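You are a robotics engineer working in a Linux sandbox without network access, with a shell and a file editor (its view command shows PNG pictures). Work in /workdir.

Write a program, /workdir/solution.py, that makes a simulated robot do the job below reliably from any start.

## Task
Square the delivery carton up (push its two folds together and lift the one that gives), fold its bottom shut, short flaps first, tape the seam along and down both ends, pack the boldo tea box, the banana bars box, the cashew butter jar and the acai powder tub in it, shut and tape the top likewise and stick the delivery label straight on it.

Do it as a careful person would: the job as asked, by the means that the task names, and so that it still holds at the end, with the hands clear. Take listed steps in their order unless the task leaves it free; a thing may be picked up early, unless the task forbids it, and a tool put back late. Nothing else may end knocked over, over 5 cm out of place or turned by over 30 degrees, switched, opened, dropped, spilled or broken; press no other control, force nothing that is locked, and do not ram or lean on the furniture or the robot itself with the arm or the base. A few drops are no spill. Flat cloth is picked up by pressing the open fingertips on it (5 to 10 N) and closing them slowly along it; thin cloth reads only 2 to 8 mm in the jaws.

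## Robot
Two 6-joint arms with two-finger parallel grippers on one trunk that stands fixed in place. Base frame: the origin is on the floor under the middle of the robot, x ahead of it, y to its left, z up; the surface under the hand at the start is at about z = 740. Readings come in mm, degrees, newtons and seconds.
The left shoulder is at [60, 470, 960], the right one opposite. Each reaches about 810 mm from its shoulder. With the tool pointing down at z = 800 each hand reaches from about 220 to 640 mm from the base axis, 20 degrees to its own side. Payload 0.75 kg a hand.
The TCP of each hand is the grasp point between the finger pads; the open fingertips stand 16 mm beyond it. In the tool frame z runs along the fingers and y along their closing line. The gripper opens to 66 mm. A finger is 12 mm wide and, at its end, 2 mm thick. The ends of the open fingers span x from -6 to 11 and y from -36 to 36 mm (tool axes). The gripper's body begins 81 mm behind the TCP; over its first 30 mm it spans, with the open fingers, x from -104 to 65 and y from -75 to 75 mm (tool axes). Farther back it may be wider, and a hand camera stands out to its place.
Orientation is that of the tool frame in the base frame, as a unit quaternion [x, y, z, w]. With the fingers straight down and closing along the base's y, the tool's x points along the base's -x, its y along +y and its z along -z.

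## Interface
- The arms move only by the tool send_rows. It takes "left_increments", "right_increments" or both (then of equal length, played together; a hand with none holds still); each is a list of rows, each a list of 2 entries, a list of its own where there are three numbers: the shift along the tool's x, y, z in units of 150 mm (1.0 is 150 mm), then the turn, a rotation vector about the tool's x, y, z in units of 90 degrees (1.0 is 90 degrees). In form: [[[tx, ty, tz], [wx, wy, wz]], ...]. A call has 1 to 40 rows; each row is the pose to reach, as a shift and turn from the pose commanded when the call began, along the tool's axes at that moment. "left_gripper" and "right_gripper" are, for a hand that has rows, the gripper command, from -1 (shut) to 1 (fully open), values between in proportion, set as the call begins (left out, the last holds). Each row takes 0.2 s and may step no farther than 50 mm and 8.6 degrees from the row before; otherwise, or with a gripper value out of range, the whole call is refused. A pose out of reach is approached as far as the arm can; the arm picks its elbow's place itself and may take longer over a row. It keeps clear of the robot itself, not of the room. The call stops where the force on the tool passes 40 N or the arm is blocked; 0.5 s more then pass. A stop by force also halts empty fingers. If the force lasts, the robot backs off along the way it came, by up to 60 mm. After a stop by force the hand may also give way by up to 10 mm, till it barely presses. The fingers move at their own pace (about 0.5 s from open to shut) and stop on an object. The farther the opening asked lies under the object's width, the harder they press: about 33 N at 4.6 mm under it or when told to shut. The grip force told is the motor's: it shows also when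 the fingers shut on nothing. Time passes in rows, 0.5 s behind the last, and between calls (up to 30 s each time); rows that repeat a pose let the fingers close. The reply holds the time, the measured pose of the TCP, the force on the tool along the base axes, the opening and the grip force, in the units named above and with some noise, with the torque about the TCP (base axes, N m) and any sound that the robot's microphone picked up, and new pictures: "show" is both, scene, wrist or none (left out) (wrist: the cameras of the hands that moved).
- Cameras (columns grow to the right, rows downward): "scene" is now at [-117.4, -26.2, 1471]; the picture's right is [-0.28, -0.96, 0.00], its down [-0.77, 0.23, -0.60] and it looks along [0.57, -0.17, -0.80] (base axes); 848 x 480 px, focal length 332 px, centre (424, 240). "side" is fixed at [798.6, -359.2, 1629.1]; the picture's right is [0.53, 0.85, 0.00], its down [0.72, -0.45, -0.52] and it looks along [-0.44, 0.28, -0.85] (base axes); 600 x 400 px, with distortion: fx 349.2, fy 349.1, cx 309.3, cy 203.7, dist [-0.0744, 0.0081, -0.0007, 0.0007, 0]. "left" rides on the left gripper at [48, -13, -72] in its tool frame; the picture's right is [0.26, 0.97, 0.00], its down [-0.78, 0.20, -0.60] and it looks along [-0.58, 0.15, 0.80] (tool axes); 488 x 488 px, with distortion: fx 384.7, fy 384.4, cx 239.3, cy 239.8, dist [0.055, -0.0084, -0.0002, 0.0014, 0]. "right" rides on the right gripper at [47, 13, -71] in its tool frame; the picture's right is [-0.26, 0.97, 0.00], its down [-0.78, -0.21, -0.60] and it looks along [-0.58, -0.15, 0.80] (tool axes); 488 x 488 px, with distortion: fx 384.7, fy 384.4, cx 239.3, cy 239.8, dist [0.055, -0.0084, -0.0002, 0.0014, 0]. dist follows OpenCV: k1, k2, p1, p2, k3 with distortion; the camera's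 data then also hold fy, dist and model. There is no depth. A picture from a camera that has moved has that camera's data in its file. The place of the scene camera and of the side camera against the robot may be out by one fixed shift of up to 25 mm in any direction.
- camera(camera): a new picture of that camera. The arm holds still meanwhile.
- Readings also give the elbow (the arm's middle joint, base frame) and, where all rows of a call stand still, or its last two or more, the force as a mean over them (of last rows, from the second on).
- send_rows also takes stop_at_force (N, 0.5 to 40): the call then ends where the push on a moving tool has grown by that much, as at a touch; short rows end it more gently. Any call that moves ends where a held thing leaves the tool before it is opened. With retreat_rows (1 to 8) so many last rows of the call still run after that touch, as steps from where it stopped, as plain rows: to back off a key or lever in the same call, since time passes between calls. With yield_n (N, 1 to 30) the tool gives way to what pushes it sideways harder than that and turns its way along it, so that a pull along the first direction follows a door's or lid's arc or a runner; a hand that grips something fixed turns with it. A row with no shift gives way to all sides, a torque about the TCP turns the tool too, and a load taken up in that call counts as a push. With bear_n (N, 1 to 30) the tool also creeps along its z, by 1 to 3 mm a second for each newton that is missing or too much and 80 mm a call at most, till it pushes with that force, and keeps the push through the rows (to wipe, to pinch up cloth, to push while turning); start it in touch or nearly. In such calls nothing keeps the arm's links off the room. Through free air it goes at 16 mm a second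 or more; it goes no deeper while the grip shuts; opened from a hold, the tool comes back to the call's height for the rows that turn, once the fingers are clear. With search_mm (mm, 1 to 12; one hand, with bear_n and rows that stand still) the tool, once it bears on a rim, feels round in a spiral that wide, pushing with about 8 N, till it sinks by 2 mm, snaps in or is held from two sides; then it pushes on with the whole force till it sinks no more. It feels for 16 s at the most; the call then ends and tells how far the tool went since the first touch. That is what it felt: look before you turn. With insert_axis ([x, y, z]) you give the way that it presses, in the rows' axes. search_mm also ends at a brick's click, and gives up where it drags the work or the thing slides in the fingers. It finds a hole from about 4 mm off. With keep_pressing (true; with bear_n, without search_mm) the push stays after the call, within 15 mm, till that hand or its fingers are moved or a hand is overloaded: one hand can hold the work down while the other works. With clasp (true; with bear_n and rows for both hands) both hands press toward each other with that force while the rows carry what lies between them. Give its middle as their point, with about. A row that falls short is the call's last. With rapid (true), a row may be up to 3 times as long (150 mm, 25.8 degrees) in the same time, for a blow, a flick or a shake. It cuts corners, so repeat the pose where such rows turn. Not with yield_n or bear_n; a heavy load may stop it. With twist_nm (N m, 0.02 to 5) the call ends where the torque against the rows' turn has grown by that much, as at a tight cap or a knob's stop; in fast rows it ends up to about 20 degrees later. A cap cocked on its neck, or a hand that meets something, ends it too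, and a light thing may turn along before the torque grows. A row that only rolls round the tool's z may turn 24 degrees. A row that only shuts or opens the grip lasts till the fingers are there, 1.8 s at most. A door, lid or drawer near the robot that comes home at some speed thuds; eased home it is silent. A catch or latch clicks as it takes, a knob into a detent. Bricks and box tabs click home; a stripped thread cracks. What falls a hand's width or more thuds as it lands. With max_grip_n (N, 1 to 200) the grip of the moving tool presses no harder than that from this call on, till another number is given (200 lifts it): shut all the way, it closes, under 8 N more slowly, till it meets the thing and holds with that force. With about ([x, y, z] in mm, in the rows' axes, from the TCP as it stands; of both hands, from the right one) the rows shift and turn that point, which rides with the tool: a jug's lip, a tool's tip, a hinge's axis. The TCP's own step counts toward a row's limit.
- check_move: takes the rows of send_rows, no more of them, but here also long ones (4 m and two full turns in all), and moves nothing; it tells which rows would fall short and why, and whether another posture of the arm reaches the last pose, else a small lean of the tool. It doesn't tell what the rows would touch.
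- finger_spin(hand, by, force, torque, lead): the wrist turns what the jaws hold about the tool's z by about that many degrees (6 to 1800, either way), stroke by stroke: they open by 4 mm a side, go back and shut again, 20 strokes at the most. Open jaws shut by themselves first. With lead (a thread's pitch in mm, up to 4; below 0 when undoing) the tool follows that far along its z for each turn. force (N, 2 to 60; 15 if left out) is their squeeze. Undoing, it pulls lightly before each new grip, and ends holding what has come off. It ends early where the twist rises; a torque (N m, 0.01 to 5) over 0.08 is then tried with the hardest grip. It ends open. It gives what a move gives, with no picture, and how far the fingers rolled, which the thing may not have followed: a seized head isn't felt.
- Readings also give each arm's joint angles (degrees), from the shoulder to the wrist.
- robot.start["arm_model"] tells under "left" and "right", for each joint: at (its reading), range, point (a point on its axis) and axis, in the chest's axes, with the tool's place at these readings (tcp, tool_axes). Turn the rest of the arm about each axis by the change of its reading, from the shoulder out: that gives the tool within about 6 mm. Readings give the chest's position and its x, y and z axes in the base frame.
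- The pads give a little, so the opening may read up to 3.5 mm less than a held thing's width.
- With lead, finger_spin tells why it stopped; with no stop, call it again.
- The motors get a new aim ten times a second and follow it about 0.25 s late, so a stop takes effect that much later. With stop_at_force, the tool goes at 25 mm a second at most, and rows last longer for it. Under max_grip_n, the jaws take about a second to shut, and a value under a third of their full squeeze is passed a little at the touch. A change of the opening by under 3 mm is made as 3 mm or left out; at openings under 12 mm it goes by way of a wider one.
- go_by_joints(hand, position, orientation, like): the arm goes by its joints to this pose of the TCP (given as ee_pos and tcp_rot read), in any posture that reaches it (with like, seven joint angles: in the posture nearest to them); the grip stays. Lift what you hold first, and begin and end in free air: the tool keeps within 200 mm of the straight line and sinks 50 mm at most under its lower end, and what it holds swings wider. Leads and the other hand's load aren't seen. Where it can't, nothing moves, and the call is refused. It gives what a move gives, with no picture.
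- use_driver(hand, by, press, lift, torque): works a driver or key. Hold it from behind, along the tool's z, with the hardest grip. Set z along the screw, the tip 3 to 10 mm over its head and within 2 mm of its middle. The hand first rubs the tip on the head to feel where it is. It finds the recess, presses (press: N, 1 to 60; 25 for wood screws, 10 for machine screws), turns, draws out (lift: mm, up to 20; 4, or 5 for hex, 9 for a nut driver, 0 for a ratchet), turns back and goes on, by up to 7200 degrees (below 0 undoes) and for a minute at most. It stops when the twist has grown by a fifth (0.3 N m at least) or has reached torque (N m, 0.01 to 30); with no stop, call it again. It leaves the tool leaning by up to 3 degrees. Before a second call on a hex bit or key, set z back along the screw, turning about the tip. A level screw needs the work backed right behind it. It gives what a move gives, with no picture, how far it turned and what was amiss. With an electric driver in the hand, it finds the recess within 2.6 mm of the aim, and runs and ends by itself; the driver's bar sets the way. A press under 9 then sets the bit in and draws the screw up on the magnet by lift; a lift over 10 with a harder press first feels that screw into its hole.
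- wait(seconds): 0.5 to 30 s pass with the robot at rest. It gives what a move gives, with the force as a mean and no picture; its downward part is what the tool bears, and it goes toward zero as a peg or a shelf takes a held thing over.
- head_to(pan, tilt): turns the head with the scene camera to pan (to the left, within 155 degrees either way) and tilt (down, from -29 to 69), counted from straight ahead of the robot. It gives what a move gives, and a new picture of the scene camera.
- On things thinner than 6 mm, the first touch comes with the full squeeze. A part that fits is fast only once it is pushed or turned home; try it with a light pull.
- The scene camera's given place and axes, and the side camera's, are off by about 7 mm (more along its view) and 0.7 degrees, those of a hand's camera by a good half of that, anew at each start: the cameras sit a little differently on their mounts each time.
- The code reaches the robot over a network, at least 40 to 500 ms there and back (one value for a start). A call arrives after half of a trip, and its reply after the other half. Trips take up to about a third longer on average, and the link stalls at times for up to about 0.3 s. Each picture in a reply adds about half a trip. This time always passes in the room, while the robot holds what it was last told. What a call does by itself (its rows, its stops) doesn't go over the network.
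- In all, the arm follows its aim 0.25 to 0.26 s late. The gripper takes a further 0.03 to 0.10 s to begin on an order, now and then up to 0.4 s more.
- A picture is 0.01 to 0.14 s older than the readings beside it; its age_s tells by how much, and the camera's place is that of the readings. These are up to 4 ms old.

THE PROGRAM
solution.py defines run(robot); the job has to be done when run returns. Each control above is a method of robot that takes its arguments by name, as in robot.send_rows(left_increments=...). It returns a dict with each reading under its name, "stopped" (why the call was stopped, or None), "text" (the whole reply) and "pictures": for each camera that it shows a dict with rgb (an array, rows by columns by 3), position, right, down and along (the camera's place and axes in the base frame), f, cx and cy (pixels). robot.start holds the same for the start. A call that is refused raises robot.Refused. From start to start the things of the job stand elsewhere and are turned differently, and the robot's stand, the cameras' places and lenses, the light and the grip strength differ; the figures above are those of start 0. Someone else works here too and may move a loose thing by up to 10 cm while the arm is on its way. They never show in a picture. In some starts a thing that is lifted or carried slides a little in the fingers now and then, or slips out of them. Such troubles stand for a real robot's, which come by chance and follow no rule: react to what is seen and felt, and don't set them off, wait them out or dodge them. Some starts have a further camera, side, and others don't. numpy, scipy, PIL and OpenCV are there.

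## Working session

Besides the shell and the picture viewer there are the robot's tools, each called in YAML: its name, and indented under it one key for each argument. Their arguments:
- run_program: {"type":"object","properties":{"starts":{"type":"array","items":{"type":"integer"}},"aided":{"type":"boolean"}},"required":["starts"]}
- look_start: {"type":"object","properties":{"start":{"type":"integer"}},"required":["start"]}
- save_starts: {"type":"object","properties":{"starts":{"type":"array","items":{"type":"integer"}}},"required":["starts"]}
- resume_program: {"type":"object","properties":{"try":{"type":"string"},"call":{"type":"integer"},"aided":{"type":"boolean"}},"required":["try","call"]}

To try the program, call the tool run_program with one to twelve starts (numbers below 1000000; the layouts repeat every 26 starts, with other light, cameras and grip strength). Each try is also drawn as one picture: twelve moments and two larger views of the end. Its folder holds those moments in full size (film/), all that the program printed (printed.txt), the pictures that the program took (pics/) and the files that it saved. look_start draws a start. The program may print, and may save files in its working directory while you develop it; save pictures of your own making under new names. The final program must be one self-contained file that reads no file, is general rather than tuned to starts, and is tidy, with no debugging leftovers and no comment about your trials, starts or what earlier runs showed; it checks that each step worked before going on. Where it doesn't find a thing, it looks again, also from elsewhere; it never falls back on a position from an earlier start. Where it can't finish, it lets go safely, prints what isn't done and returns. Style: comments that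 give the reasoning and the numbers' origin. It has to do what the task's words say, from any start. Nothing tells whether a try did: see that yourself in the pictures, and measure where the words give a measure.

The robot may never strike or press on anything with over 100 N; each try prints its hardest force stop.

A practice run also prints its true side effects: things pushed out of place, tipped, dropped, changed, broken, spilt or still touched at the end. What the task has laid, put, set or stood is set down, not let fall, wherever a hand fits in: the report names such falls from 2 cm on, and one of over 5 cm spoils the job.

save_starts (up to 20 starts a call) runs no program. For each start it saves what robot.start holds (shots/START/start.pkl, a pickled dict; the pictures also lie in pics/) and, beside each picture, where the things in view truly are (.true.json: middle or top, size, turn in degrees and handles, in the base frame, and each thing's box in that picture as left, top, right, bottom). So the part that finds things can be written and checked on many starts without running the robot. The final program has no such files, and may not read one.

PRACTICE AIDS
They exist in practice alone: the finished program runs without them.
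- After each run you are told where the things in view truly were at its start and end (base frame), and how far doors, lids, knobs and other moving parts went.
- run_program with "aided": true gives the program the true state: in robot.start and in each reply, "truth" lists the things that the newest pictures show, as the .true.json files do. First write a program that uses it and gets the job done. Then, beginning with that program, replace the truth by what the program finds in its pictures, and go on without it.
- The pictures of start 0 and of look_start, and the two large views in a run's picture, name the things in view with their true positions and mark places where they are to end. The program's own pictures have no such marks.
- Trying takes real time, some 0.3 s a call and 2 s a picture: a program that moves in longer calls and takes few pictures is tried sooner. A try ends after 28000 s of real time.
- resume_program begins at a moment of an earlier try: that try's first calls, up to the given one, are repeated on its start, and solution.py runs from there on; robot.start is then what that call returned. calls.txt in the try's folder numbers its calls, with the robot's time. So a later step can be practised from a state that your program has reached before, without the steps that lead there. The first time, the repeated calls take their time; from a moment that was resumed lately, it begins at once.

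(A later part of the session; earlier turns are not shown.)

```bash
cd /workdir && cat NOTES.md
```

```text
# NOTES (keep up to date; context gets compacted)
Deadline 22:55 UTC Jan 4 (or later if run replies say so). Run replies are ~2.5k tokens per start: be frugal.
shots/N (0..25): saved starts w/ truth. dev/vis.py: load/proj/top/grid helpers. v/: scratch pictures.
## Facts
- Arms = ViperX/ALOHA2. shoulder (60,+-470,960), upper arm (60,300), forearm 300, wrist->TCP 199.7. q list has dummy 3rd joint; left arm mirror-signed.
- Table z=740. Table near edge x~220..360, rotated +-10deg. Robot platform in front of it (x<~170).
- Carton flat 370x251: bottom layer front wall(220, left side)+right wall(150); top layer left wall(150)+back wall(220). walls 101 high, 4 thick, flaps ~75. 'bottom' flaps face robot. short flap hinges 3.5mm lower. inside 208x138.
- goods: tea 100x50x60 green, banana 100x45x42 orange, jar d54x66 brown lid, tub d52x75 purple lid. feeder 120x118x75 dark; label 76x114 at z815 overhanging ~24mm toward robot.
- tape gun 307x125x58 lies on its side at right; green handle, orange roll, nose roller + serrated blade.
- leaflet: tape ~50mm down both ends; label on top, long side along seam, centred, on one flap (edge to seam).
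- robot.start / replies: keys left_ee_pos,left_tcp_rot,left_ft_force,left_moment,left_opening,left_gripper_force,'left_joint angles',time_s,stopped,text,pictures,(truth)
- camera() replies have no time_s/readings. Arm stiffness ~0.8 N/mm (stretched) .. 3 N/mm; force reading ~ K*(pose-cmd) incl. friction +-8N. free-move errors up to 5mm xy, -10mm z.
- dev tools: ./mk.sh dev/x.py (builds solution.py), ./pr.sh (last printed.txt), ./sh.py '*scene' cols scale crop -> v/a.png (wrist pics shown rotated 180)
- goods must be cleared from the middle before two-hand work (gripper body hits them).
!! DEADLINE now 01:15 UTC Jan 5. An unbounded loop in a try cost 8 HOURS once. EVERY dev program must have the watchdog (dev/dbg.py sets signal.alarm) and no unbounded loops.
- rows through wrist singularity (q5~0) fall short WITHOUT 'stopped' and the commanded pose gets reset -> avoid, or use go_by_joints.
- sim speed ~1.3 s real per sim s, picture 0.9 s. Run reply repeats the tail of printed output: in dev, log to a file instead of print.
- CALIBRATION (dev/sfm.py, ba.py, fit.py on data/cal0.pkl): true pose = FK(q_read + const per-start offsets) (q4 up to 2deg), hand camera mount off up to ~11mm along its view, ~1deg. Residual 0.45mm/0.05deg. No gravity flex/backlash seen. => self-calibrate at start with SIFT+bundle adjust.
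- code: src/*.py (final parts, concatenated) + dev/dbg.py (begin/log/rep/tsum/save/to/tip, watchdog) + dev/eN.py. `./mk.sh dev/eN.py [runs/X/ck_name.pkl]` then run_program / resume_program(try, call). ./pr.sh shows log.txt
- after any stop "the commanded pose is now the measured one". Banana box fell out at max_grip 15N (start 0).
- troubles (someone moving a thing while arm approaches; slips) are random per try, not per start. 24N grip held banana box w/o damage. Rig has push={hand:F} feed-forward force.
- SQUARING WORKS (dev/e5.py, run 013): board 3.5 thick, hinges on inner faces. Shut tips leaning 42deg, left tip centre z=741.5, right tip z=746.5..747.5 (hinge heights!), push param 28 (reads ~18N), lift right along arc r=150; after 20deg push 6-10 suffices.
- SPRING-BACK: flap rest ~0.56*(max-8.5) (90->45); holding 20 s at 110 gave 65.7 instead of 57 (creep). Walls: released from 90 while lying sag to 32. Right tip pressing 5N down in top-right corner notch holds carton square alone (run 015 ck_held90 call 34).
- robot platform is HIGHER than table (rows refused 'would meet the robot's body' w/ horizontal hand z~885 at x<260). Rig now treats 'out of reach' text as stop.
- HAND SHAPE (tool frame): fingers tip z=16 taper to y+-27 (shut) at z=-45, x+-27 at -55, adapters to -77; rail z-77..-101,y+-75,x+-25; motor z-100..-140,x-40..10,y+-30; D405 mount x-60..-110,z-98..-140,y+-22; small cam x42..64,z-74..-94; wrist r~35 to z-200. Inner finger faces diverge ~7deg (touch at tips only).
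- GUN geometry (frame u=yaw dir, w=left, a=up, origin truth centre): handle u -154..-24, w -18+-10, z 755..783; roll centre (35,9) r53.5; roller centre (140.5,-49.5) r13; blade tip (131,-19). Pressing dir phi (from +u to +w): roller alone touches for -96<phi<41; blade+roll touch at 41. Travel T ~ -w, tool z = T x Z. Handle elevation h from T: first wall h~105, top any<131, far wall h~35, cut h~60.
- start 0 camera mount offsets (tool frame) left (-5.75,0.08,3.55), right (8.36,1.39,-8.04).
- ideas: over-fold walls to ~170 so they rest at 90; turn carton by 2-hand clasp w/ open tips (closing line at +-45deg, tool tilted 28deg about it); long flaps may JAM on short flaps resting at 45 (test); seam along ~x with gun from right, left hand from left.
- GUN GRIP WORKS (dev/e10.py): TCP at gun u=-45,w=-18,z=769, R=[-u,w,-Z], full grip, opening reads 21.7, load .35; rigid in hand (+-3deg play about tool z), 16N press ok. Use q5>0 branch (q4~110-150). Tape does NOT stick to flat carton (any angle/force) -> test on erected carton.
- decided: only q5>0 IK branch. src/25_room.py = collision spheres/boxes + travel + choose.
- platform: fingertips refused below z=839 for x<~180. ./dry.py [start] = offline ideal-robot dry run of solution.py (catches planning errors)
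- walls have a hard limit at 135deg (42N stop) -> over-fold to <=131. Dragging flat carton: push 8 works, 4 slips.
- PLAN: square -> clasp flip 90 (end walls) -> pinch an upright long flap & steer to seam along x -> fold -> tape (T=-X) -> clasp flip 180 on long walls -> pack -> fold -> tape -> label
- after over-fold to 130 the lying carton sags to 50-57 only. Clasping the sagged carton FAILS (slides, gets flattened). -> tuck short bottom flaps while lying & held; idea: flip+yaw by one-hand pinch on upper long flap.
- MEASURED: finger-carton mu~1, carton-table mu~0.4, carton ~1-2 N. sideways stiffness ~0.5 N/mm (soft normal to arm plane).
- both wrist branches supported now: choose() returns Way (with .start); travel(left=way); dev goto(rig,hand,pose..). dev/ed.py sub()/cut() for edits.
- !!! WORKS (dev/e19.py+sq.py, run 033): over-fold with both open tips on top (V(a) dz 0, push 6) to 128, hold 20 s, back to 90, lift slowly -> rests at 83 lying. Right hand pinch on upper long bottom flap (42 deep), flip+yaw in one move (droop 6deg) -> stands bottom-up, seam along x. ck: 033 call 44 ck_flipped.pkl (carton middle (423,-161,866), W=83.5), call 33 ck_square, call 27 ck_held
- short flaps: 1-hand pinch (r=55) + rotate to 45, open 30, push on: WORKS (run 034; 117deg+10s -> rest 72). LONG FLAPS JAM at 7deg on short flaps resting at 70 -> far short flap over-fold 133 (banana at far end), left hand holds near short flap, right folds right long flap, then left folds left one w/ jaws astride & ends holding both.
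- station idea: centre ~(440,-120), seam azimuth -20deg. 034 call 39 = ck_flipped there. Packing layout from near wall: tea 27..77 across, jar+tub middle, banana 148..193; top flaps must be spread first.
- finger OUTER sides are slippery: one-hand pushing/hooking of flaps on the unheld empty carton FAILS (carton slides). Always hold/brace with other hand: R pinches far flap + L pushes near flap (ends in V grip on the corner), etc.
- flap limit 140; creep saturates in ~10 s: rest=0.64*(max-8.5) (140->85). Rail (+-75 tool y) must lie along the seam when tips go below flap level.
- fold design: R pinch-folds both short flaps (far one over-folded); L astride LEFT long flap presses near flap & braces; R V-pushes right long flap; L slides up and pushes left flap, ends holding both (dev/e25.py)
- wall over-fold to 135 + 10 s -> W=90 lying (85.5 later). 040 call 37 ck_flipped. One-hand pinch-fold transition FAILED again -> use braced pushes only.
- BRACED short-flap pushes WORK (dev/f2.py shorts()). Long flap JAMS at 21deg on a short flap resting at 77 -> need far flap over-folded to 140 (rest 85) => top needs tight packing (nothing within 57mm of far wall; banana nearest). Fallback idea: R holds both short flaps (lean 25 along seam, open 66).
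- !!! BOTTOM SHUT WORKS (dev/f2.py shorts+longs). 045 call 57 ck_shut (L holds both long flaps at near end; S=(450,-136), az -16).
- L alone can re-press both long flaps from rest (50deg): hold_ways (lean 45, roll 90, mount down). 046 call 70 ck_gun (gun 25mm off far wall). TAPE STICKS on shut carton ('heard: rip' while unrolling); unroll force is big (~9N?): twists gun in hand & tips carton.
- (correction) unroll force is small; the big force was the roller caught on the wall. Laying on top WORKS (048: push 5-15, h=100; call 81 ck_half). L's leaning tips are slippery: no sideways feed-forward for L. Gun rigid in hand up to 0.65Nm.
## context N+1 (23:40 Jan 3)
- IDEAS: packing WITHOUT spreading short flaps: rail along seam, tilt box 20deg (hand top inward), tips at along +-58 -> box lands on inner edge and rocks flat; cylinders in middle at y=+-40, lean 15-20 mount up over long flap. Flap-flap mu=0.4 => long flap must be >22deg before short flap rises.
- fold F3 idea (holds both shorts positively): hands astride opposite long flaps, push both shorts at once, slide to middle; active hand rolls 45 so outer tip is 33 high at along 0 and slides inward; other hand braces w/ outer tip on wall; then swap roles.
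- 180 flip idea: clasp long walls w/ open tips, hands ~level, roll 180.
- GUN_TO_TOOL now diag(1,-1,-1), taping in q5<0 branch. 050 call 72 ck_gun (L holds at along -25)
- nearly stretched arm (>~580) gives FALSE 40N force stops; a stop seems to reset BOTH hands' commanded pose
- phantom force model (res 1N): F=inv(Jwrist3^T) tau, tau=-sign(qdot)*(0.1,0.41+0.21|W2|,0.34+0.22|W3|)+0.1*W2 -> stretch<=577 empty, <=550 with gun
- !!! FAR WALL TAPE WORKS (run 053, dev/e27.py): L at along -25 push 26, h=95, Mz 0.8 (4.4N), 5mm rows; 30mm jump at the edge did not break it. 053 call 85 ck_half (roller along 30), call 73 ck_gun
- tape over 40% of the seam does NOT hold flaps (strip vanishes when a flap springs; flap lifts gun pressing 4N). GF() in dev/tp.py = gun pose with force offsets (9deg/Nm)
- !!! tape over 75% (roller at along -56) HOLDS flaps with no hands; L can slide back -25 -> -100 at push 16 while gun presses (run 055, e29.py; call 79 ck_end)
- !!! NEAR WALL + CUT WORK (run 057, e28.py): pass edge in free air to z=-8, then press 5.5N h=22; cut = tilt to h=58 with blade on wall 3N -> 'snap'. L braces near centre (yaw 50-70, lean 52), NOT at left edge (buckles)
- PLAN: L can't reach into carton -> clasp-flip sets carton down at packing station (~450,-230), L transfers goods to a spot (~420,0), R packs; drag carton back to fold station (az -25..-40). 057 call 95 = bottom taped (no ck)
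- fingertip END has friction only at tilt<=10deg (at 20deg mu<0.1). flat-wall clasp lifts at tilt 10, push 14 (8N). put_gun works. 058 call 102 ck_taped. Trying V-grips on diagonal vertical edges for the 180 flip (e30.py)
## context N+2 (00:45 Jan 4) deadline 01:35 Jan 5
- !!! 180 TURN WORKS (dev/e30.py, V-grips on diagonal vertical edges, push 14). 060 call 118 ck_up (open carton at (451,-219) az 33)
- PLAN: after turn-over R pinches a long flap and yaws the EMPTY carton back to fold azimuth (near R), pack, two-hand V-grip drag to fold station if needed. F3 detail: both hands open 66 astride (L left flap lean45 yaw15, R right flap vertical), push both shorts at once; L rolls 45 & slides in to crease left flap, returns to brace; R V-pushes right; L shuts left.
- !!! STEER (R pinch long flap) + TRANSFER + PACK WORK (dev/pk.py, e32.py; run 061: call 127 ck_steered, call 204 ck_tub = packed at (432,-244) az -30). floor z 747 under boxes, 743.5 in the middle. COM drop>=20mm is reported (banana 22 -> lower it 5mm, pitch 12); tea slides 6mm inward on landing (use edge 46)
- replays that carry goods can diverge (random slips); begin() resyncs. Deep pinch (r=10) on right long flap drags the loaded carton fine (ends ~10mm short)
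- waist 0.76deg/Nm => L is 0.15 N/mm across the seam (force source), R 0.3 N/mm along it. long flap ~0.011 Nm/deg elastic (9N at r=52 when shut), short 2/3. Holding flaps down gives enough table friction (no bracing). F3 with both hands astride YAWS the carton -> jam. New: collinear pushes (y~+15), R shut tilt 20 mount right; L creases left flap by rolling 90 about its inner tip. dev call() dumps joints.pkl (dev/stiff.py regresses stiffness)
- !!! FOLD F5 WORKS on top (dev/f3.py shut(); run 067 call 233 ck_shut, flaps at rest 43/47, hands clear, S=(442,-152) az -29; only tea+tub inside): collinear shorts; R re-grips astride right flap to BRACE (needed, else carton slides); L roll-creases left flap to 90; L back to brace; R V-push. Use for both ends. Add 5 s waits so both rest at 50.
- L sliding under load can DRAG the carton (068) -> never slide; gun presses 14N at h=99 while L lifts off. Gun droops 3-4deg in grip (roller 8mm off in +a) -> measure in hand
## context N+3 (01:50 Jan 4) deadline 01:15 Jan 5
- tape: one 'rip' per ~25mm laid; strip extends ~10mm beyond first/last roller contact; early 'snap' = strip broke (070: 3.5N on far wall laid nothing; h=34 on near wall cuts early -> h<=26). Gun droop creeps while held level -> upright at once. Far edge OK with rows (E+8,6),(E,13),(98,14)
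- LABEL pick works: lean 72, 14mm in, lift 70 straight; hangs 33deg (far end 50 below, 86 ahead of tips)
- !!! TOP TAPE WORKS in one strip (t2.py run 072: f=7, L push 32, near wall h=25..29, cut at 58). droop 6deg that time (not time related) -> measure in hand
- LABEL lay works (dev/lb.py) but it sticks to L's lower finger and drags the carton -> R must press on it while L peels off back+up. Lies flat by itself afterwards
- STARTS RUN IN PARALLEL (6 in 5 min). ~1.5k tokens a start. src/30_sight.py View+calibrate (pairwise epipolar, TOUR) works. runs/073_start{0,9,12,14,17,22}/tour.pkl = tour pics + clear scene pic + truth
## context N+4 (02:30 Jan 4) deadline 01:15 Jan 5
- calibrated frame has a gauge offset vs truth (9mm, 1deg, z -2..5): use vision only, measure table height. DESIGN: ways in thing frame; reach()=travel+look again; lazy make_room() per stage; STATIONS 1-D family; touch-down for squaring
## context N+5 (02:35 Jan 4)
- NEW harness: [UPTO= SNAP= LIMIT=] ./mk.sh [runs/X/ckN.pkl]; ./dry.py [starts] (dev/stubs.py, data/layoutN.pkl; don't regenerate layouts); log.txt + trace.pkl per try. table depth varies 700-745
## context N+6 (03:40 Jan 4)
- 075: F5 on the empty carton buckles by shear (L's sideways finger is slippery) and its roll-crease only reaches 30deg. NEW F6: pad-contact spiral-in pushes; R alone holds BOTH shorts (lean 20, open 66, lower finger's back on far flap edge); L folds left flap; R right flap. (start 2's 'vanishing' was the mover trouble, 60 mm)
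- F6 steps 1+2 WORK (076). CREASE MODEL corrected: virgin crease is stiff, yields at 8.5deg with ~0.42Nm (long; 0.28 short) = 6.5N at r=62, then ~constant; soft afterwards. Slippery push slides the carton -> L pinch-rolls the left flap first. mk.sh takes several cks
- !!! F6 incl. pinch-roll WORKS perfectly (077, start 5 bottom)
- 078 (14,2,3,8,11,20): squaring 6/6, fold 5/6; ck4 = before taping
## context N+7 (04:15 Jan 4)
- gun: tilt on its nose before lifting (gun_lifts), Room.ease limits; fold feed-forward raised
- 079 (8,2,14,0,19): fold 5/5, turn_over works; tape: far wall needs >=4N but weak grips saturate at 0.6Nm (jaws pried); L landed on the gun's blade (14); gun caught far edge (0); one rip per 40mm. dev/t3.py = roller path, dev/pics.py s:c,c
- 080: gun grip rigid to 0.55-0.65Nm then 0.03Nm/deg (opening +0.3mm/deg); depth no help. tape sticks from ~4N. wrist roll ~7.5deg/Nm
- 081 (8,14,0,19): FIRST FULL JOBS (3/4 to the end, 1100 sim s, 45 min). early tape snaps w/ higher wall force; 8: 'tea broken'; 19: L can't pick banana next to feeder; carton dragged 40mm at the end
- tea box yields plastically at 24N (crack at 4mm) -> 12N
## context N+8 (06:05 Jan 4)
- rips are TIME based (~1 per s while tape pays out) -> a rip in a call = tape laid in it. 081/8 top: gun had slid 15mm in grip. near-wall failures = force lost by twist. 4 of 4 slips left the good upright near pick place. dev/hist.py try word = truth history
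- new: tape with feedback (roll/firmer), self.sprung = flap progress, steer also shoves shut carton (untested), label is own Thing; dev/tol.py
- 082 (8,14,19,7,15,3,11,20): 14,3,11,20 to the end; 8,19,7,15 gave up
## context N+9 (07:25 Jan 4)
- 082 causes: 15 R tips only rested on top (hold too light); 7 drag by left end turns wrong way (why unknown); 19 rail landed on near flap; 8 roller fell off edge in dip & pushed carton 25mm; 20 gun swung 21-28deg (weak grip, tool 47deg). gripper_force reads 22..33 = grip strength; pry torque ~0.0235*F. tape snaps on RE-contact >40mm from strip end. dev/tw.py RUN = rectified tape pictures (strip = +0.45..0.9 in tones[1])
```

```bash
cd /workdir && wc src/*.py && cat src/60_job.py
```

```text
   240   1113   7570 src/10_geom.py
   197   1149   9412 src/20_rig.py
   280   1844  13729 src/25_room.py
   169   1304   9472 src/30_sight.py
   137    965   6985 src/35_fit.py
    94    677   4312 src/40_things.py
   387   3187  22109 src/45_ways.py
   224   1290  11544 src/50_bench.py
   651   3399  32231 src/60_job.py
  2379  14928 117364 total
# ------------------------------------------------------------------- the job
# Where the carton stands (y, and the seam's yaw), from the arms' lengths: for
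# folding and taping both hands reach it there, for packing the right one reaches
# down into it. It stands as near as x = 430, or as the table's edge allows.
FOLDING, PACKING, TURNED = (-135, -27), (-280, -27), (-220, 35)
NEAREST = 430.0
FIRMER = 0, 1.3, 2.6  # N more on a wall for each new go, where the tape does not take


class Job(Bench):
    def __init__(self, robot):
        super().__init__(robot)
        self.carton = Thing("carton", lying_carton, (-145, -35), (0,))
        self.gun = Thing("tape gun", gun_shape)
        self.feeder = Thing("label feeder", feeder_shape)
        self.label, self.hanging_label = Thing("label", label_shape), Thing("label in hand", hanging_label_shape)
        self.leaflet = Thing("leaflet", leaflet_shape, (-45, 45))
        self.berths = {Good("boldo tea box", (100, 50, 60), "green", 12): Berth(20, 20, 13, 8, 16, -46, 16),
                       Good("banana bars box", (100, 45, 42), "yellow", 20): Berth(16, 20, 9, 12, 12, 36, 16),
                       Good("cashew butter jar", (54, 54, 66), "brown", 24, 25): Berth(17, 0, 22, 0, 0, -4, -37),
                       Good("acai powder tub", (52, 52, 75), "purple", 20, 24.4): Berth(22, 0, 22, 0, 0, -4, 37)}
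        self.loose_goods = list(self.berths)
        self.labelled = False
        self.unbroken = False  # whether the strip in hand was heard to run from wall to wall
        self.sprung = ()  # the angles that the standing carton's upper flaps take when they are let go

    # -- getting ready
    def survey(self):
        """Calibrate, and find everything."""
        views = self.calibrate()
        self.find_table(views[0])
        things = [self.carton, self.leaflet, self.gun, self.feeder, *self.loose_goods]
        for thing in things:
            thing.state = vec(0, 0, TABLE + GUN_HALF * (thing is self.gun), 0, *[FLAT] * len(thing.loose))
            if self.search(thing, views[0]):
                self.things.append(thing)
        self.find(*things)
        self.refit(self.carton, views, rise=8)
        self.refit(self.carton, views, rise=8)
        self.top = self.carton.state[2]
        for thing in things[1:]:
            thing.state[2] += self.top - TABLE
            self.refit(thing, views, rise=2)

    def station(self, y, yaw, z=None):
        """A state for the standing carton, with a corner at most 10 mm over the table's edge."""
        corners = np.array([rot_z(yaw) @ vec(-END, side * SIDE, 0) for side in (-1, 1)])
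        x = next((x for x in np.arange(NEAREST, 520, 5) if self.inside_table(corners + (x, y, 0)).min() > -10), 520)
        return vec(x, y, self.carton.state[2] if z is None else z, yaw)

    # -- moving goods about
    def shift(self, good, hand, spots, suits):
        """Set a good down at the first of some spots that is free and suits; tells whether there is one."""
        others = self.obstacles((good, "table"))
        spots = np.c_[spots, np.full(len(spots), good.state[2])]
        spots = spots[(self.inside_table(spots) > 45) & (gaps_to(spots + 8 * Z, others) > good.size[1] / 2 + 28)]

        def put_ways(grasp):
            held_at = atan2(grasp[1][1, 2], grasp[1][0, 2])
            for spot, yaw in itertools.product(spots, (0, -25, 25)):
                state = np.r_[spot, bearing(hand, spot) + yaw - held_at]
                spheres = filling(good.at(state))
                if self.inside_table(spheres).min() > 27 and gap_between(spheres, others) > 25 and suits(state):
                    yield put_legs(compose((spot, rot_z(state[3])), grasp), good.depth + 25)

        for picks in shift_picks(good, hand):
            try:
                pick = self.choose(hand, picks, good, good.opening, (good,))
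                ways = itertools.islice(put_ways(pick.legs["down"].poses[0]), 60)
                put = self.choose(hand, ways, None, good.opening, (good,), least=8)
            except Trouble:
                continue
            self.take(pick, good.size[1], good.squeeze, 0.1)
            self.set_down(put)
            self.find(good)
            return True
        return False

    def bring(self, good, hand, to, can_take):
        """One hand sets a good down where the other can take it."""
        spots = cells_round((420, 0), (200, 160), 20)
        return self.shift(good, hand, spots[np.argsort(np.linalg.norm(spots - SHOULDER[to][:2], axis=1))],
                          lambda state: good.allows(state, can_take))

    def make_room(self, *swept, but=None):
        """Set the goods aside that stand within some spheres."""
        spheres = np.vstack(swept)
        spheres = spheres[spheres[:, 2] - spheres[:, 3] < self.top + 110]

        def aside(good, hand):
            side = np.sign(SHOULDER[hand][1])
            spots = cells_round((420, 280 if hand == "left" else -800), (200, 260), 20)
            spots = spots[gaps_to(np.c_[spots, np.full(len(spots), self.top + 30)], self.gun.parts) > 110]
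            return self.shift(good, hand, spots[np.argsort(np.linalg.norm(spots - (420, 480 * side), axis=1))],
                              lambda state: gap_between(spheres, good.at(state)) > 30
                              and (hand == "left" or good.allows(state, lambda: self.packing_pick(good, 10))))

        def across(good, hand):
            return self.bring(good, hand, "left", lambda: self.choose(
                "left", pick_ways(good, "left", 45, 24), good, WIDE, (good,), least=8))
        for _ in range(8):
            goods = [good for good in self.loose_goods
                     if good is not but and len(spheres) and gap_between(spheres, good.parts) < 14]
            if not goods:
                return
            self.park(*HANDS)
            goods.sort(key=lambda good: -good.state[1])
            if not any(move(good, hand) for move, hand in ((aside, "left"), (aside, "right"), (across, "right")) for good in goods):
                break
        raise Trouble("the goods leave no room to work")

    def plan(self, hand, ways, thing=None, opening=None, skip=(), **limits):
        """Choose a way, if need be one from which goods have to be set aside first."""
        ways = list(ways)
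        try:
            return self.choose(hand, ways, thing, opening, skip, **limits)
        except Trouble:
            return self.choose(hand, ways, thing, opening, (*skip, *self.loose_goods), **limits)

    # -- squaring up
    def opened(self):
        """The angle of the lying carton's walls, where it is plainly more than flat."""
        return self.carton.state[4] if self.carton.state[4] > 6 else 0

    def squaring_ways(self, least=3):
        """Both hands' ways to open the carton where it lies, and the room that this and standing it up take."""
        carton, skip = self.carton, (self.carton, "table", *HANDS)
        if abs(carton.state[3] + 90) > 19:
            raise Trouble("the carton lies askew")
        left = self.plan("left", flat_left_ways(), carton, 0, skip, least=least)
        right = self.plan("right", flat_right_ways(self.opened()), carton, 50, skip, least=least)
        _, _, swept = self.tip_up_way(np.r_[carton.state[:4], 90], least)
        return left, right, np.vstack([self.swept(left), self.swept(right), swept])

    def drag(self):
        """Pull the flat carton toward a place where both hands reach its folds; a short step, as its turning is hard to foresee."""
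        carton, start = self.carton, self.carton.state
        fixed = self.obstacles((carton, "table", *self.loose_goods))
        room = min(10, gap_between(filling(carton.parts), fixed) - 3)
        spots = [vec(x, y, 0) for x in range(45, 230, 15) for y in (0, 70, -70)]
        for y, yaw, ahead in options((-160, -135, -190, -110, -215, -85), (-90, -83, -97, -76, -104), (0, -20, 20, -35)):
            x = max(NEAREST + 10, NEAREST + 105 - self.inside_table(vec(NEAREST, y - 40))) + ahead
            goal = vec(x, y, start[2], yaw, start[4])
            there = gap_between(filling(carton.at(goal)), fixed) > 10 and carton.allows(goal, lambda: self.squaring_ways(9))
            if not there:
                continue
            step = start + (goal - start) / max(1, norm(goal[:2] - start[:2]) / 80, abs(yaw - start[3]) / 22)

            def misfit(state):
                return norm((state - step) * (1, 1, 0, 2.5, 0))
            for spot in sorted(spots, key=lambda spot: misfit(pulled(start, step, spot)[-1]) + abs(spot[1]) / 5):
                states = pulled(start, step, spot)
                swept = np.vstack([filling(carton.at(state)) for state in states[1:]])
                on_table = min(self.inside_table(state[:3] + rot_z(state[3]) @ spot) for state in states) > 25
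                way = (on_table and misfit(states[-1]) < 0.8 * misfit(start) and gap_between(swept, fixed) > room
                       and possible(self.plan, "right", pull_ways(states, spot), None, 0, (carton, "table")))
                if way:
                    self.make_room(swept, self.swept(way), there[2])
                    self.travel(way)
                    self.confirm(carton)
                    self.do("slide away", way)
                    carton.state = states[-1]
                    self.park("right")
                    return self.follow(carton, 80)
        raise Trouble("there is no place to square the carton up")

    def fingertip(self, hand):
        """Where the end of a hand's lower finger is."""
        p, R = self.pose(hand)
        return p + TIP * R[:, 2] - (self.opening(hand) / 2 + 1) * np.sign(R[2, 1]) * R[:, 1]

    def span(self):
        return norm(self.fingertip("left") - self.fingertip("right"))

    def meet_fold(self, right, height):
        """Bring the right fingertip to the fold; the soft joints miss alike each time, so a second go makes up for it."""
        for _ in range(4):
            self.do("level meet", right)
            low = height - self.fingertip("right")[2]
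            if abs(low) < 1.3:
                return
            right.offset = right.offset + 0.8 * low * Z

    def break_open(self, left, right):
        """Push the folds together and begin to lift the right one; tells whether it gave."""
        self.do("squeeze", left, right)
        before = self.span()
        for push in ("start", "harder", "hardest"):
            if self.span() < LONG + SHORT - 12:
                break
            self.do(push, left, right)
            if 3 < before - self.span() < 18:  # at 24 degrees the folds are 8 mm nearer
                return True
        return False

    def see_corner(self):
        """Tells whether the lying carton's walls stand about square."""
        self.scan(self.carton, self.look("scene"), 4, np.arange(FLAT, 135, 3))
        self.follow(self.carton, 16)
        return abs(self.carton.state[4] - 90) < 14

    def square(self):
        """Open the flat carton; then take its walls past square so that they stay."""
        carton = self.carton
        if carton.loose[0] and self.see_corner():
            return
        for _ in range(9):
            if not possible(self.squaring_ways):
                self.drag()
        left, right, swept = self.squaring_ways()
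        self.make_room(swept)
        self.reach(left, right)
        table = self.top
        if self.opened():
            self.do("touch meet", left)
            self.do("level meet", right)
        else:
            self.do("touch", left, right)
            table = self.fingertip("right")[2]
            right.offset = (table - self.top + 1) * Z
            self.do("meet", left)
            self.meet_fold(right, table + 9)  # the crease's height; 4 mm lower the finger slides under
        carton.loose = (6,)
        if self.opened() < 20 and not self.break_open(left, right):
            self.do("meet over", left, right)
            raise Trouble("the flat carton does not open")
        self.do("rise stand", left, right)
        self.do("hold", right)
        self.do("away", left)
        self.park("left")
        if not self.see_corner():
            raise Trouble("the carton has slipped from under the fingers")
        right.offset = (table - self.top - 1.5) * Z
        self.do("past far", right)
        self.call("wait", seconds=10)  # the creases set in about that time
        self.do("back ease away", right)
        if not self.see_corner():
            raise Trouble("the carton does not stay square")

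    def tip_up_way(self, state, least=0):
        goal = self.station(*FOLDING, self.top + FLAP + HIGH)
        path = tip_up_path(state, goal)
        way = self.plan("right", tip_up_ways(path, state[4]), None, 40, (self.carton, "left"), least=least)
        return goal, way, np.vstack([self.swept(way), *(filling(placed(carton_parts((0,) * 4, 0, 90), pose)) for pose in path)])

    def stand_up(self):
        """Stand the carton bottom up where it is to be folded."""
        carton = self.carton
        if carton.shape is lying_carton:
            goal, way, swept = self.tip_up_way(carton.state)
            self.make_room(swept)
            self.travel(way)
            self.confirm(carton)
            self.pinch(way)
            self.do("lift", way)
            self.check_pinch("right")
            carton.shape, carton.yaws, carton.loose = standing_carton, (-100, 80), (5, 5, 5, 5, 0)
            carton.state, self.sprung = np.r_[goal, np.zeros(5)], (0,) * 4
            self.do("carry down", way)
            self.grip(right=40)
            self.do("away", way)
        self.follow(carton, 32)

    def check_pinch(self, hand):
        if not 1 < self.opening(hand) < 9:
            raise Trouble("the fingers do not hold the flap")

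    def pinch(self, way):
        self.do("pinch", way)
        self.grip(rows=4, **{way.hand: 0})
        self.check_pinch(way.hand)

    def clasp(self, ways, swept):
        """Take the carton between both hands along their ways, slowly at either end; 8 N hold it."""
        self.make_room(swept, *map(self.swept, ways))
        self.travel(*ways)
        self.confirm(self.carton)
        self.settle(*HANDS)
        self.do("meet", *ways)
        pairs = list(zip(*(way.poses("turn") for way in ways)))
        for k, (left, right) in enumerate(pairs):
            push = 14 * unit(right[0] - left[0])
            self.move(dict(left=[left], right=[right]), 25 if 1 < k < len(pairs) - 1 else 7, push=dict(left=push, right=-push))
        self.do("away", *ways)

    def steer(self, y, yaw, within=18):
        """Slide the standing carton to a station, unless it is within so many mm of it and a third as many degrees."""
< truncated lines 298-348 >
...e_flaps(90, 0, 90, 0)
        pinch = self.choose("left", break_left_ways(), carton, 30, (carton,))
        self.travel(pinch)
        self.pinch(pinch)
        self.do("turn back", pinch)
        self.sprung = 85, 35, 85, 0
        self.grip(left=30)
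        self.do("away", pinch)
        self.see_flaps(90, 35, 90, 0)
        return hold

    def shut(self):
        """Fold the upper end's flaps in, the short ones first. The long ones spring half open again, but keep those down."""
        carton = self.carton
        self.steer(*FOLDING, 30 if self.sprung[LEFT] else 18)
        hold = None if self.sprung[LEFT] else self.fold_short_flaps()
        if not self.sprung[RIGHT]:
            left = self.choose("left", fold_left_ways(), carton, WIDE, (carton,))
            self.travel(left)
            self.do("down near", left)
            self.sprung = 88, 52, 88, 0
            if hold:
                self.do("away", hold)
            self.see_flaps(90, 90, 90, 0)
            right = self.choose("right", fold_right_ways(), carton, 36, (carton,))
            self.travel(right)
            self.do("near", right)
            self.settle("right")
            self.do("tip lean flat", left, right)
            self.sprung = 88, 52, 88, 52
            self.call("wait", seconds=4)
            self.do("away", left, right)
        self.park(*HANDS)
        self.see_flaps(*self.sprung)
        views = self.look("scene")
        for side in SIDES:
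            self.scan(carton, views, 4 + side, (self.sprung[side], 0))
        if 0 in carton.state[4:8]:
            self.sprung = self.sprung[FAR], carton.state[4 + LEFT], self.sprung[NEAR], carton.state[4 + RIGHT]
            raise Trouble("a flap still stands up")

    # -- taping
    def gun_lifts(self):
        """The lifts that keep the gun clear of other things, and the elbow bent under its weight."""
        gun, others = self.gun, self.obstacles((self.gun, "table"))
        room = min(10, gap_between(filling(gun.parts), others) - 3)
        for lift in gun_lifts(unit((SHOULDER["right"] - gun.state[:3]) * (1, 1, 0)) @ gun.pose[1]):
            poses = [compose(gun.pose, pose) for pose in lift[1:]]
            swept = np.vstack([filling(placed(gun_shape(), compose(pose, inverse(GUN_GRASP)))) for pose in poses])
            if max(stretch("right", pose) for pose in poses) < 545 and gap_between(swept, others) > room:
                yield lift

    def take_gun(self):
        ways = (dict(over=leg(shifted(lift[0], 75 * Z)), down=leg(lift[0], pace=20), up=leg(*lift[1:], pace=16))
                for lift in self.gun_lifts())
        self.take(self.choose("right", ways, self.gun, 45, (self.gun, "table")), HANDLE, 200, GUN_KG)
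        self.held["right"] = self.gun, inverse(GUN_GRASP)

    def check_gun(self):
        """Measure how the gun sits in the fingers; it slips mostly by turning about the line between the pads."""
        gun, grip = self.held["right"]
        pose, doubt = compose(self.pose("right"), grip), vec(3, 1, 3, 1, 4, 1)
        seen = self.look("scene"), self.screens(gun), mark_step(gun)

        def shape(x):
            return placed(gun_shape(), compose(pose, (x[:3], turn(x[3:]))))

        def score(x):
            return match(seen[0], shape(x), *seen[1:])[0]
        guesses = (vec(slid, 0, 0, 0, swung, 0) for slid, swung in options((0, 12), (0, 4, 8, -4)))
        x = max((fit(shape, guess, doubt, *seen) for guess in guesses), key=lambda x: score(x) - abs(x[0]) / 400)
        if score(x) < SURE:
            raise Trouble("the tape gun has slipped in the fingers")
        self.held["right"] = gun, compose(grip, (x[:3], turn(x[3:])))

    def put_gun_back(self):
        ways = (dict(over=leg(lift[-1]), down=leg(*lift[-2::-1], pace=14), up=leg(shifted(lift[0], 75 * Z), pace=25))
                for lift in self.gun_lifts())
        self.set_down(self.choose("right", ways, self.gun, 45, ("table",), least=0))

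    def taping(self, firmer=0):
        pried = 3.3 * max(0, self.opening("right") - HANDLE)  # the jaws part by 0.3 mm a degree
        return tape_legs(self.held["right"][1], self.carton.state[2], self.now["right_gripper_force"], firmer, pried)

    def roll(self, names, firmer=0):
        """Go along legs of the taping; tells whether tape came off the roll, which is heard about once a second."""
        before = len(self.heard)
        for name in names.split():
            self.do(name, Way("right", self.taping(firmer), self.carton))
        return "rip" in self.heard[before:]

    def gun_has_slid(self, by):
        self.held["right"] = self.gun, compose(self.held["right"][1], (by * X, np.eye(3)))

    def tape_far_end(self):
        """Start the strip on the far wall and bring it onto the seam; tells whether it took."""
        self.roll("behind")
        self.settle("right")
        firmer = next((firmer for firmer in FIRMER if self.roll("stick", firmer)), None)
        self.heard = []
        self.roll("climb ease", firmer or 0)
        for _ in range(3):
            self.roll("mount")
            if norm(self.miss("right")[:2]) < 6:
                break
            self.gun_has_slid(7)  # it has caught on the edge, so it hangs lower than was thought
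        return self.roll("begin") and firmer is not None

    def tape_seam(self):
        """Run on to the near edge. The height of the hand meanwhile shows whether the gun has slid in the jaws."""
        self.roll("run")
        p, R = compose(self.pose("right"), self.held["right"][1])
        high = (p + R @ ROLLER)[2] - (self.carton.state[2] + BOARD + ROLLER_R)
        self.gun_has_slid(high if abs(high) > 4 else 0)
        self.roll("edge dip")

    def tape_near_end(self):
        """Run the strip down the near wall and cut it; tells whether it came there unbroken."""
        self.roll("dismount touch")
        farther = self.miss("right") @ self.carton.pose[1][:, 0]
        self.gun_has_slid(-farther if farther > 3 else 0)
        firmer = next((firmer for firmer in FIRMER if self.roll("lean upper", firmer) or "snap" in self.heard), 0)
        unbroken, self.heard = "snap" not in self.heard, []
        self.roll("lower", firmer)
        for cut in range(5):
            if self.heard[-1:] != ["snap"]:
                self.roll(f"cut{cut}")
        self.roll("away")
        return unbroken

    def strip_shows(self):
        """Whether the seam, and the near wall for 42 mm, are redder than the card beside them, as tape makes them by 0.45 or more."""
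        view, = self.look("scene")
        line = np.r_[np.linspace((100, 0, BOARD), (-100, 0, BOARD), 12), np.linspace((-END, 0, -12), (-END, 0, -39), 5)]
        p, R = self.carton.pose
        left, on, right = (look_up(view.tones, view.project(p + (line + across * Y) @ R.T))[:, 1] for across in (54, 0, -54))
        return (on - (left + right) / 2).min() > 0.25

    def tape(self):
        """Hold the long flaps down and run one strip from the far wall over the seam down the near wall."""
        carton = self.carton
        if not (self.unbroken and self.strip_shows()):
            self.unbroken = False
            self.steer(*FOLDING, 30)
            hold = self.plan("left", hold_shut_ways(), carton, WIDE, (carton, "right"))
            self.park("right")
            self.reach(hold)
            self.do("near press", hold)
            if self.miss("left")[2] > 8:
                raise Trouble("the flaps do not shut")
            self.see_flaps(90, 90, 90, 90)
            self.find(self.gun)
            self.take_gun()
            self.travel(self.choose("right", [self.taping()], carton, None, (carton, "left", "stand"), least=-10))
            self.check_gun()
            far = self.tape_far_end()
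            self.do("away", hold)  # from here on the roller keeps the flaps down
            self.park("left")
            self.tape_seam()
            self.sprung = (90,) * 4
            possible(self.follow, carton, 36)  # the gun may have nudged it, and so may the left hand
            down = self.choose("left", hold_down_ways(), carton, WIDE, (carton,))
            self.travel(down)
            self.do("press", down)
            possible(self.follow, carton, 12)
            self.unbroken = self.tape_near_end() and far
            self.do("away", down)
            self.park("left")
            self.put_gun_back()
            self.follow(carton, 40)
        if not (self.unbroken and self.strip_shows()):
            raise Trouble("the tape did not take from end to end")
        self.unbroken = False

    # -- packing
    def turn_over(self):
        """Clasp the carton between both hands and turn it onto its bottom."""
        carton = self.carton
        if carton.state[8]:
            return self.follow(carton, 40)
        self.steer(*FOLDING, 60)
        skip = (carton, *HANDS)
        for y, yaw, sense in options((0, -40, 40, -80, 80), (0, 15, -15, 30), (1, -1)):
            goal = self.station(TURNED[0] + y, TURNED[1] + yaw, self.top + BOARD + HIGH)
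            path = turn_over_path(carton, goal, sense)
            swept = np.vstack([filling(placed(carton_parts((90,) * 4, 0, 90), pose)) for _, pose in path])
            try:
                if gap_between(swept, self.obstacles((carton, "table", *self.loose_goods))) > 10:
                    ways = [self.plan(hand, clasp_ways(path, hand), None, WIDE, skip) for hand in HANDS]
                    break
            except Trouble:
                pass
        else:
            raise Trouble("the hands have no room to turn the carton over")
        self.clasp(ways, swept)
        carton.state, self.sprung = np.r_[goal, 0, 0, 0, 0, 90], (0,) * 4
        self.park(*HANDS)
        self.follow(carton, 40)

    def packing_pick(self, good, least=4):
        berth = self.berths[good]
        return self.choose("right", pick_ways(good, "right", berth.lean, berth.depth, berth.ahead, (-90,)),
                           good, good.opening, (good, "left"), least=least)

    def pack(self, good):
        """The right hand lowers a good into the carton; the left one first brings it within its reach."""
        carton, berth = self.carton, self.berths[good]
        if good not in self.loose_goods:
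            return
        self.steer(*PACKING)
        for _ in range(3):
            if not possible(self.packing_pick, good):
                self.park("right")
                if not self.bring(good, "left", "right", lambda: self.packing_pick(good, 10)):
                    way = self.plan("left", itertools.chain(*shift_picks(good, "left")), good, good.opening, (good,))
                    self.make_room(self.swept(way), but=good)
        self.take(self.packing_pick(good), good.size[1] - 2, good.squeeze, 0.1)
        way = self.choose("right", [berth_legs(good, berth)], carton, None, (carton,))
        self.reach(way)
        self.do("near", way)
        self.settle("right")
        self.do("down", way)
        if self.miss("right")[2] > 10 or abs(self.opening("right") - good.size[1]) > 9:
            self.do("up away", way)
            raise Trouble(f"the {good.name} has not reached the carton's floor")
        self.let_go("right", good.size[1] + 10)
        self.things.remove(good)
        self.loose_goods.remove(good)
        self.do("up away", way)
        self.follow(carton)

    # -- the label
    def take_label(self):
        """Pinch the label's end and lift it off the feeder."""
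        label = self.label
        self.park(*HANDS)
        self.follow(self.feeder, STRAY)
        label.state = np.r_[compose(self.feeder.pose, (LABEL_AT, np.eye(3)))[0], self.feeder.state[3]]
        self.follow(label, 50)

        def picking():
            return self.choose("left", label_pick_ways(), label, 24, (self.feeder,))
        self.steer(*FOLDING, 60)
        if not possible(picking):
            self.steer(FOLDING[0] - 45, FOLDING[1])
            self.park("right")
        pick = picking()
        self.reach(pick)
        self.do("down", pick)
        self.grip(left=0)
        self.do("up", pick)
        self.held["left"] = self.hanging_label, inverse(pick.legs["down"].poses[0])

    def stick_label(self):
        """The left hand lays the label on; the right one holds it while the left peels its fingers off, and presses it on."""
        carton, label, lay = self.carton, self.label, None
        if not self.labelled:
            if "left" not in self.held:
                self.take_label()
            lay = self.choose("left", label_lay_ways(self.held["left"][1][1].T), carton, None, (carton,))
            self.reach(lay)
            if paint(self.look("scene")[0], placed(self.load("left"), self.pose("left")))[0] < 0.25:
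                del self.held["left"]
                raise Trouble("the label has not come along")
            self.do("lay", lay)
            del self.held["left"]
            self.labelled = True
        press = self.choose("right", label_press_ways(), carton, 46, (carton, "left"))
        self.travel(press)
        self.do("press", press)
        if lay:
            self.grip(left=14)
            self.do("peel away", lay)
            self.park("left")
        self.do(" ".join(list(press.legs)[2:]), press)
        self.park(*HANDS)
        self.follow(carton, 40)
        label.state = np.r_[compose(carton.pose, (LABEL_PLACE + BOARD * Z, np.eye(3)))[0], carton.state[3]]
        self.follow(label, 30)
        if abs(label.state[3] - carton.state[3]) > 8:
            raise Trouble("the label is not straight")

    def recover(self):
        """Get the hands free and clear, and see afresh where everything is."""
        self.withdraw()
        for hand, (thing, _) in list(self.held.items()):
            if thing is self.gun:
                self.put_gun_back()
            elif thing in self.berths:
                self.put_back(hand, WIDE)
        self.carton.state[4:4 + len(self.sprung)] = self.sprung
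        possible(self.find, *self.things)  # what is not found now fails the step that needs it

    def stages(self):
        packing = [(f"pack the {good.name}", lambda good=good: self.pack(good)) for good in self.berths]
        return [("find the things", self.survey), ("square the carton up", self.square), ("stand it bottom up", self.stand_up),
                ("shut the bottom", self.shut), ("tape the bottom", self.tape), ("turn the carton over", self.turn_over),
                *packing, ("shut the top", self.shut), ("tape the top", self.tape), ("stick the label on", self.stick_label)]


def run(robot):
    job = Job(robot)
    stages, troubles = job.stages(), []
    while stages and len(troubles) < 3:
        try:
            if troubles:
                job.recover()
            stages[0][1]()
            stages, troubles = stages[1:], []
        except Trouble as why:
            troubles.append(why)
    if stages:
        possible(job.recover)
        print(f"Gave up, as {troubles[-1]}. Not done: " + "; ".join(name for name, _ in stages) + ".")
```

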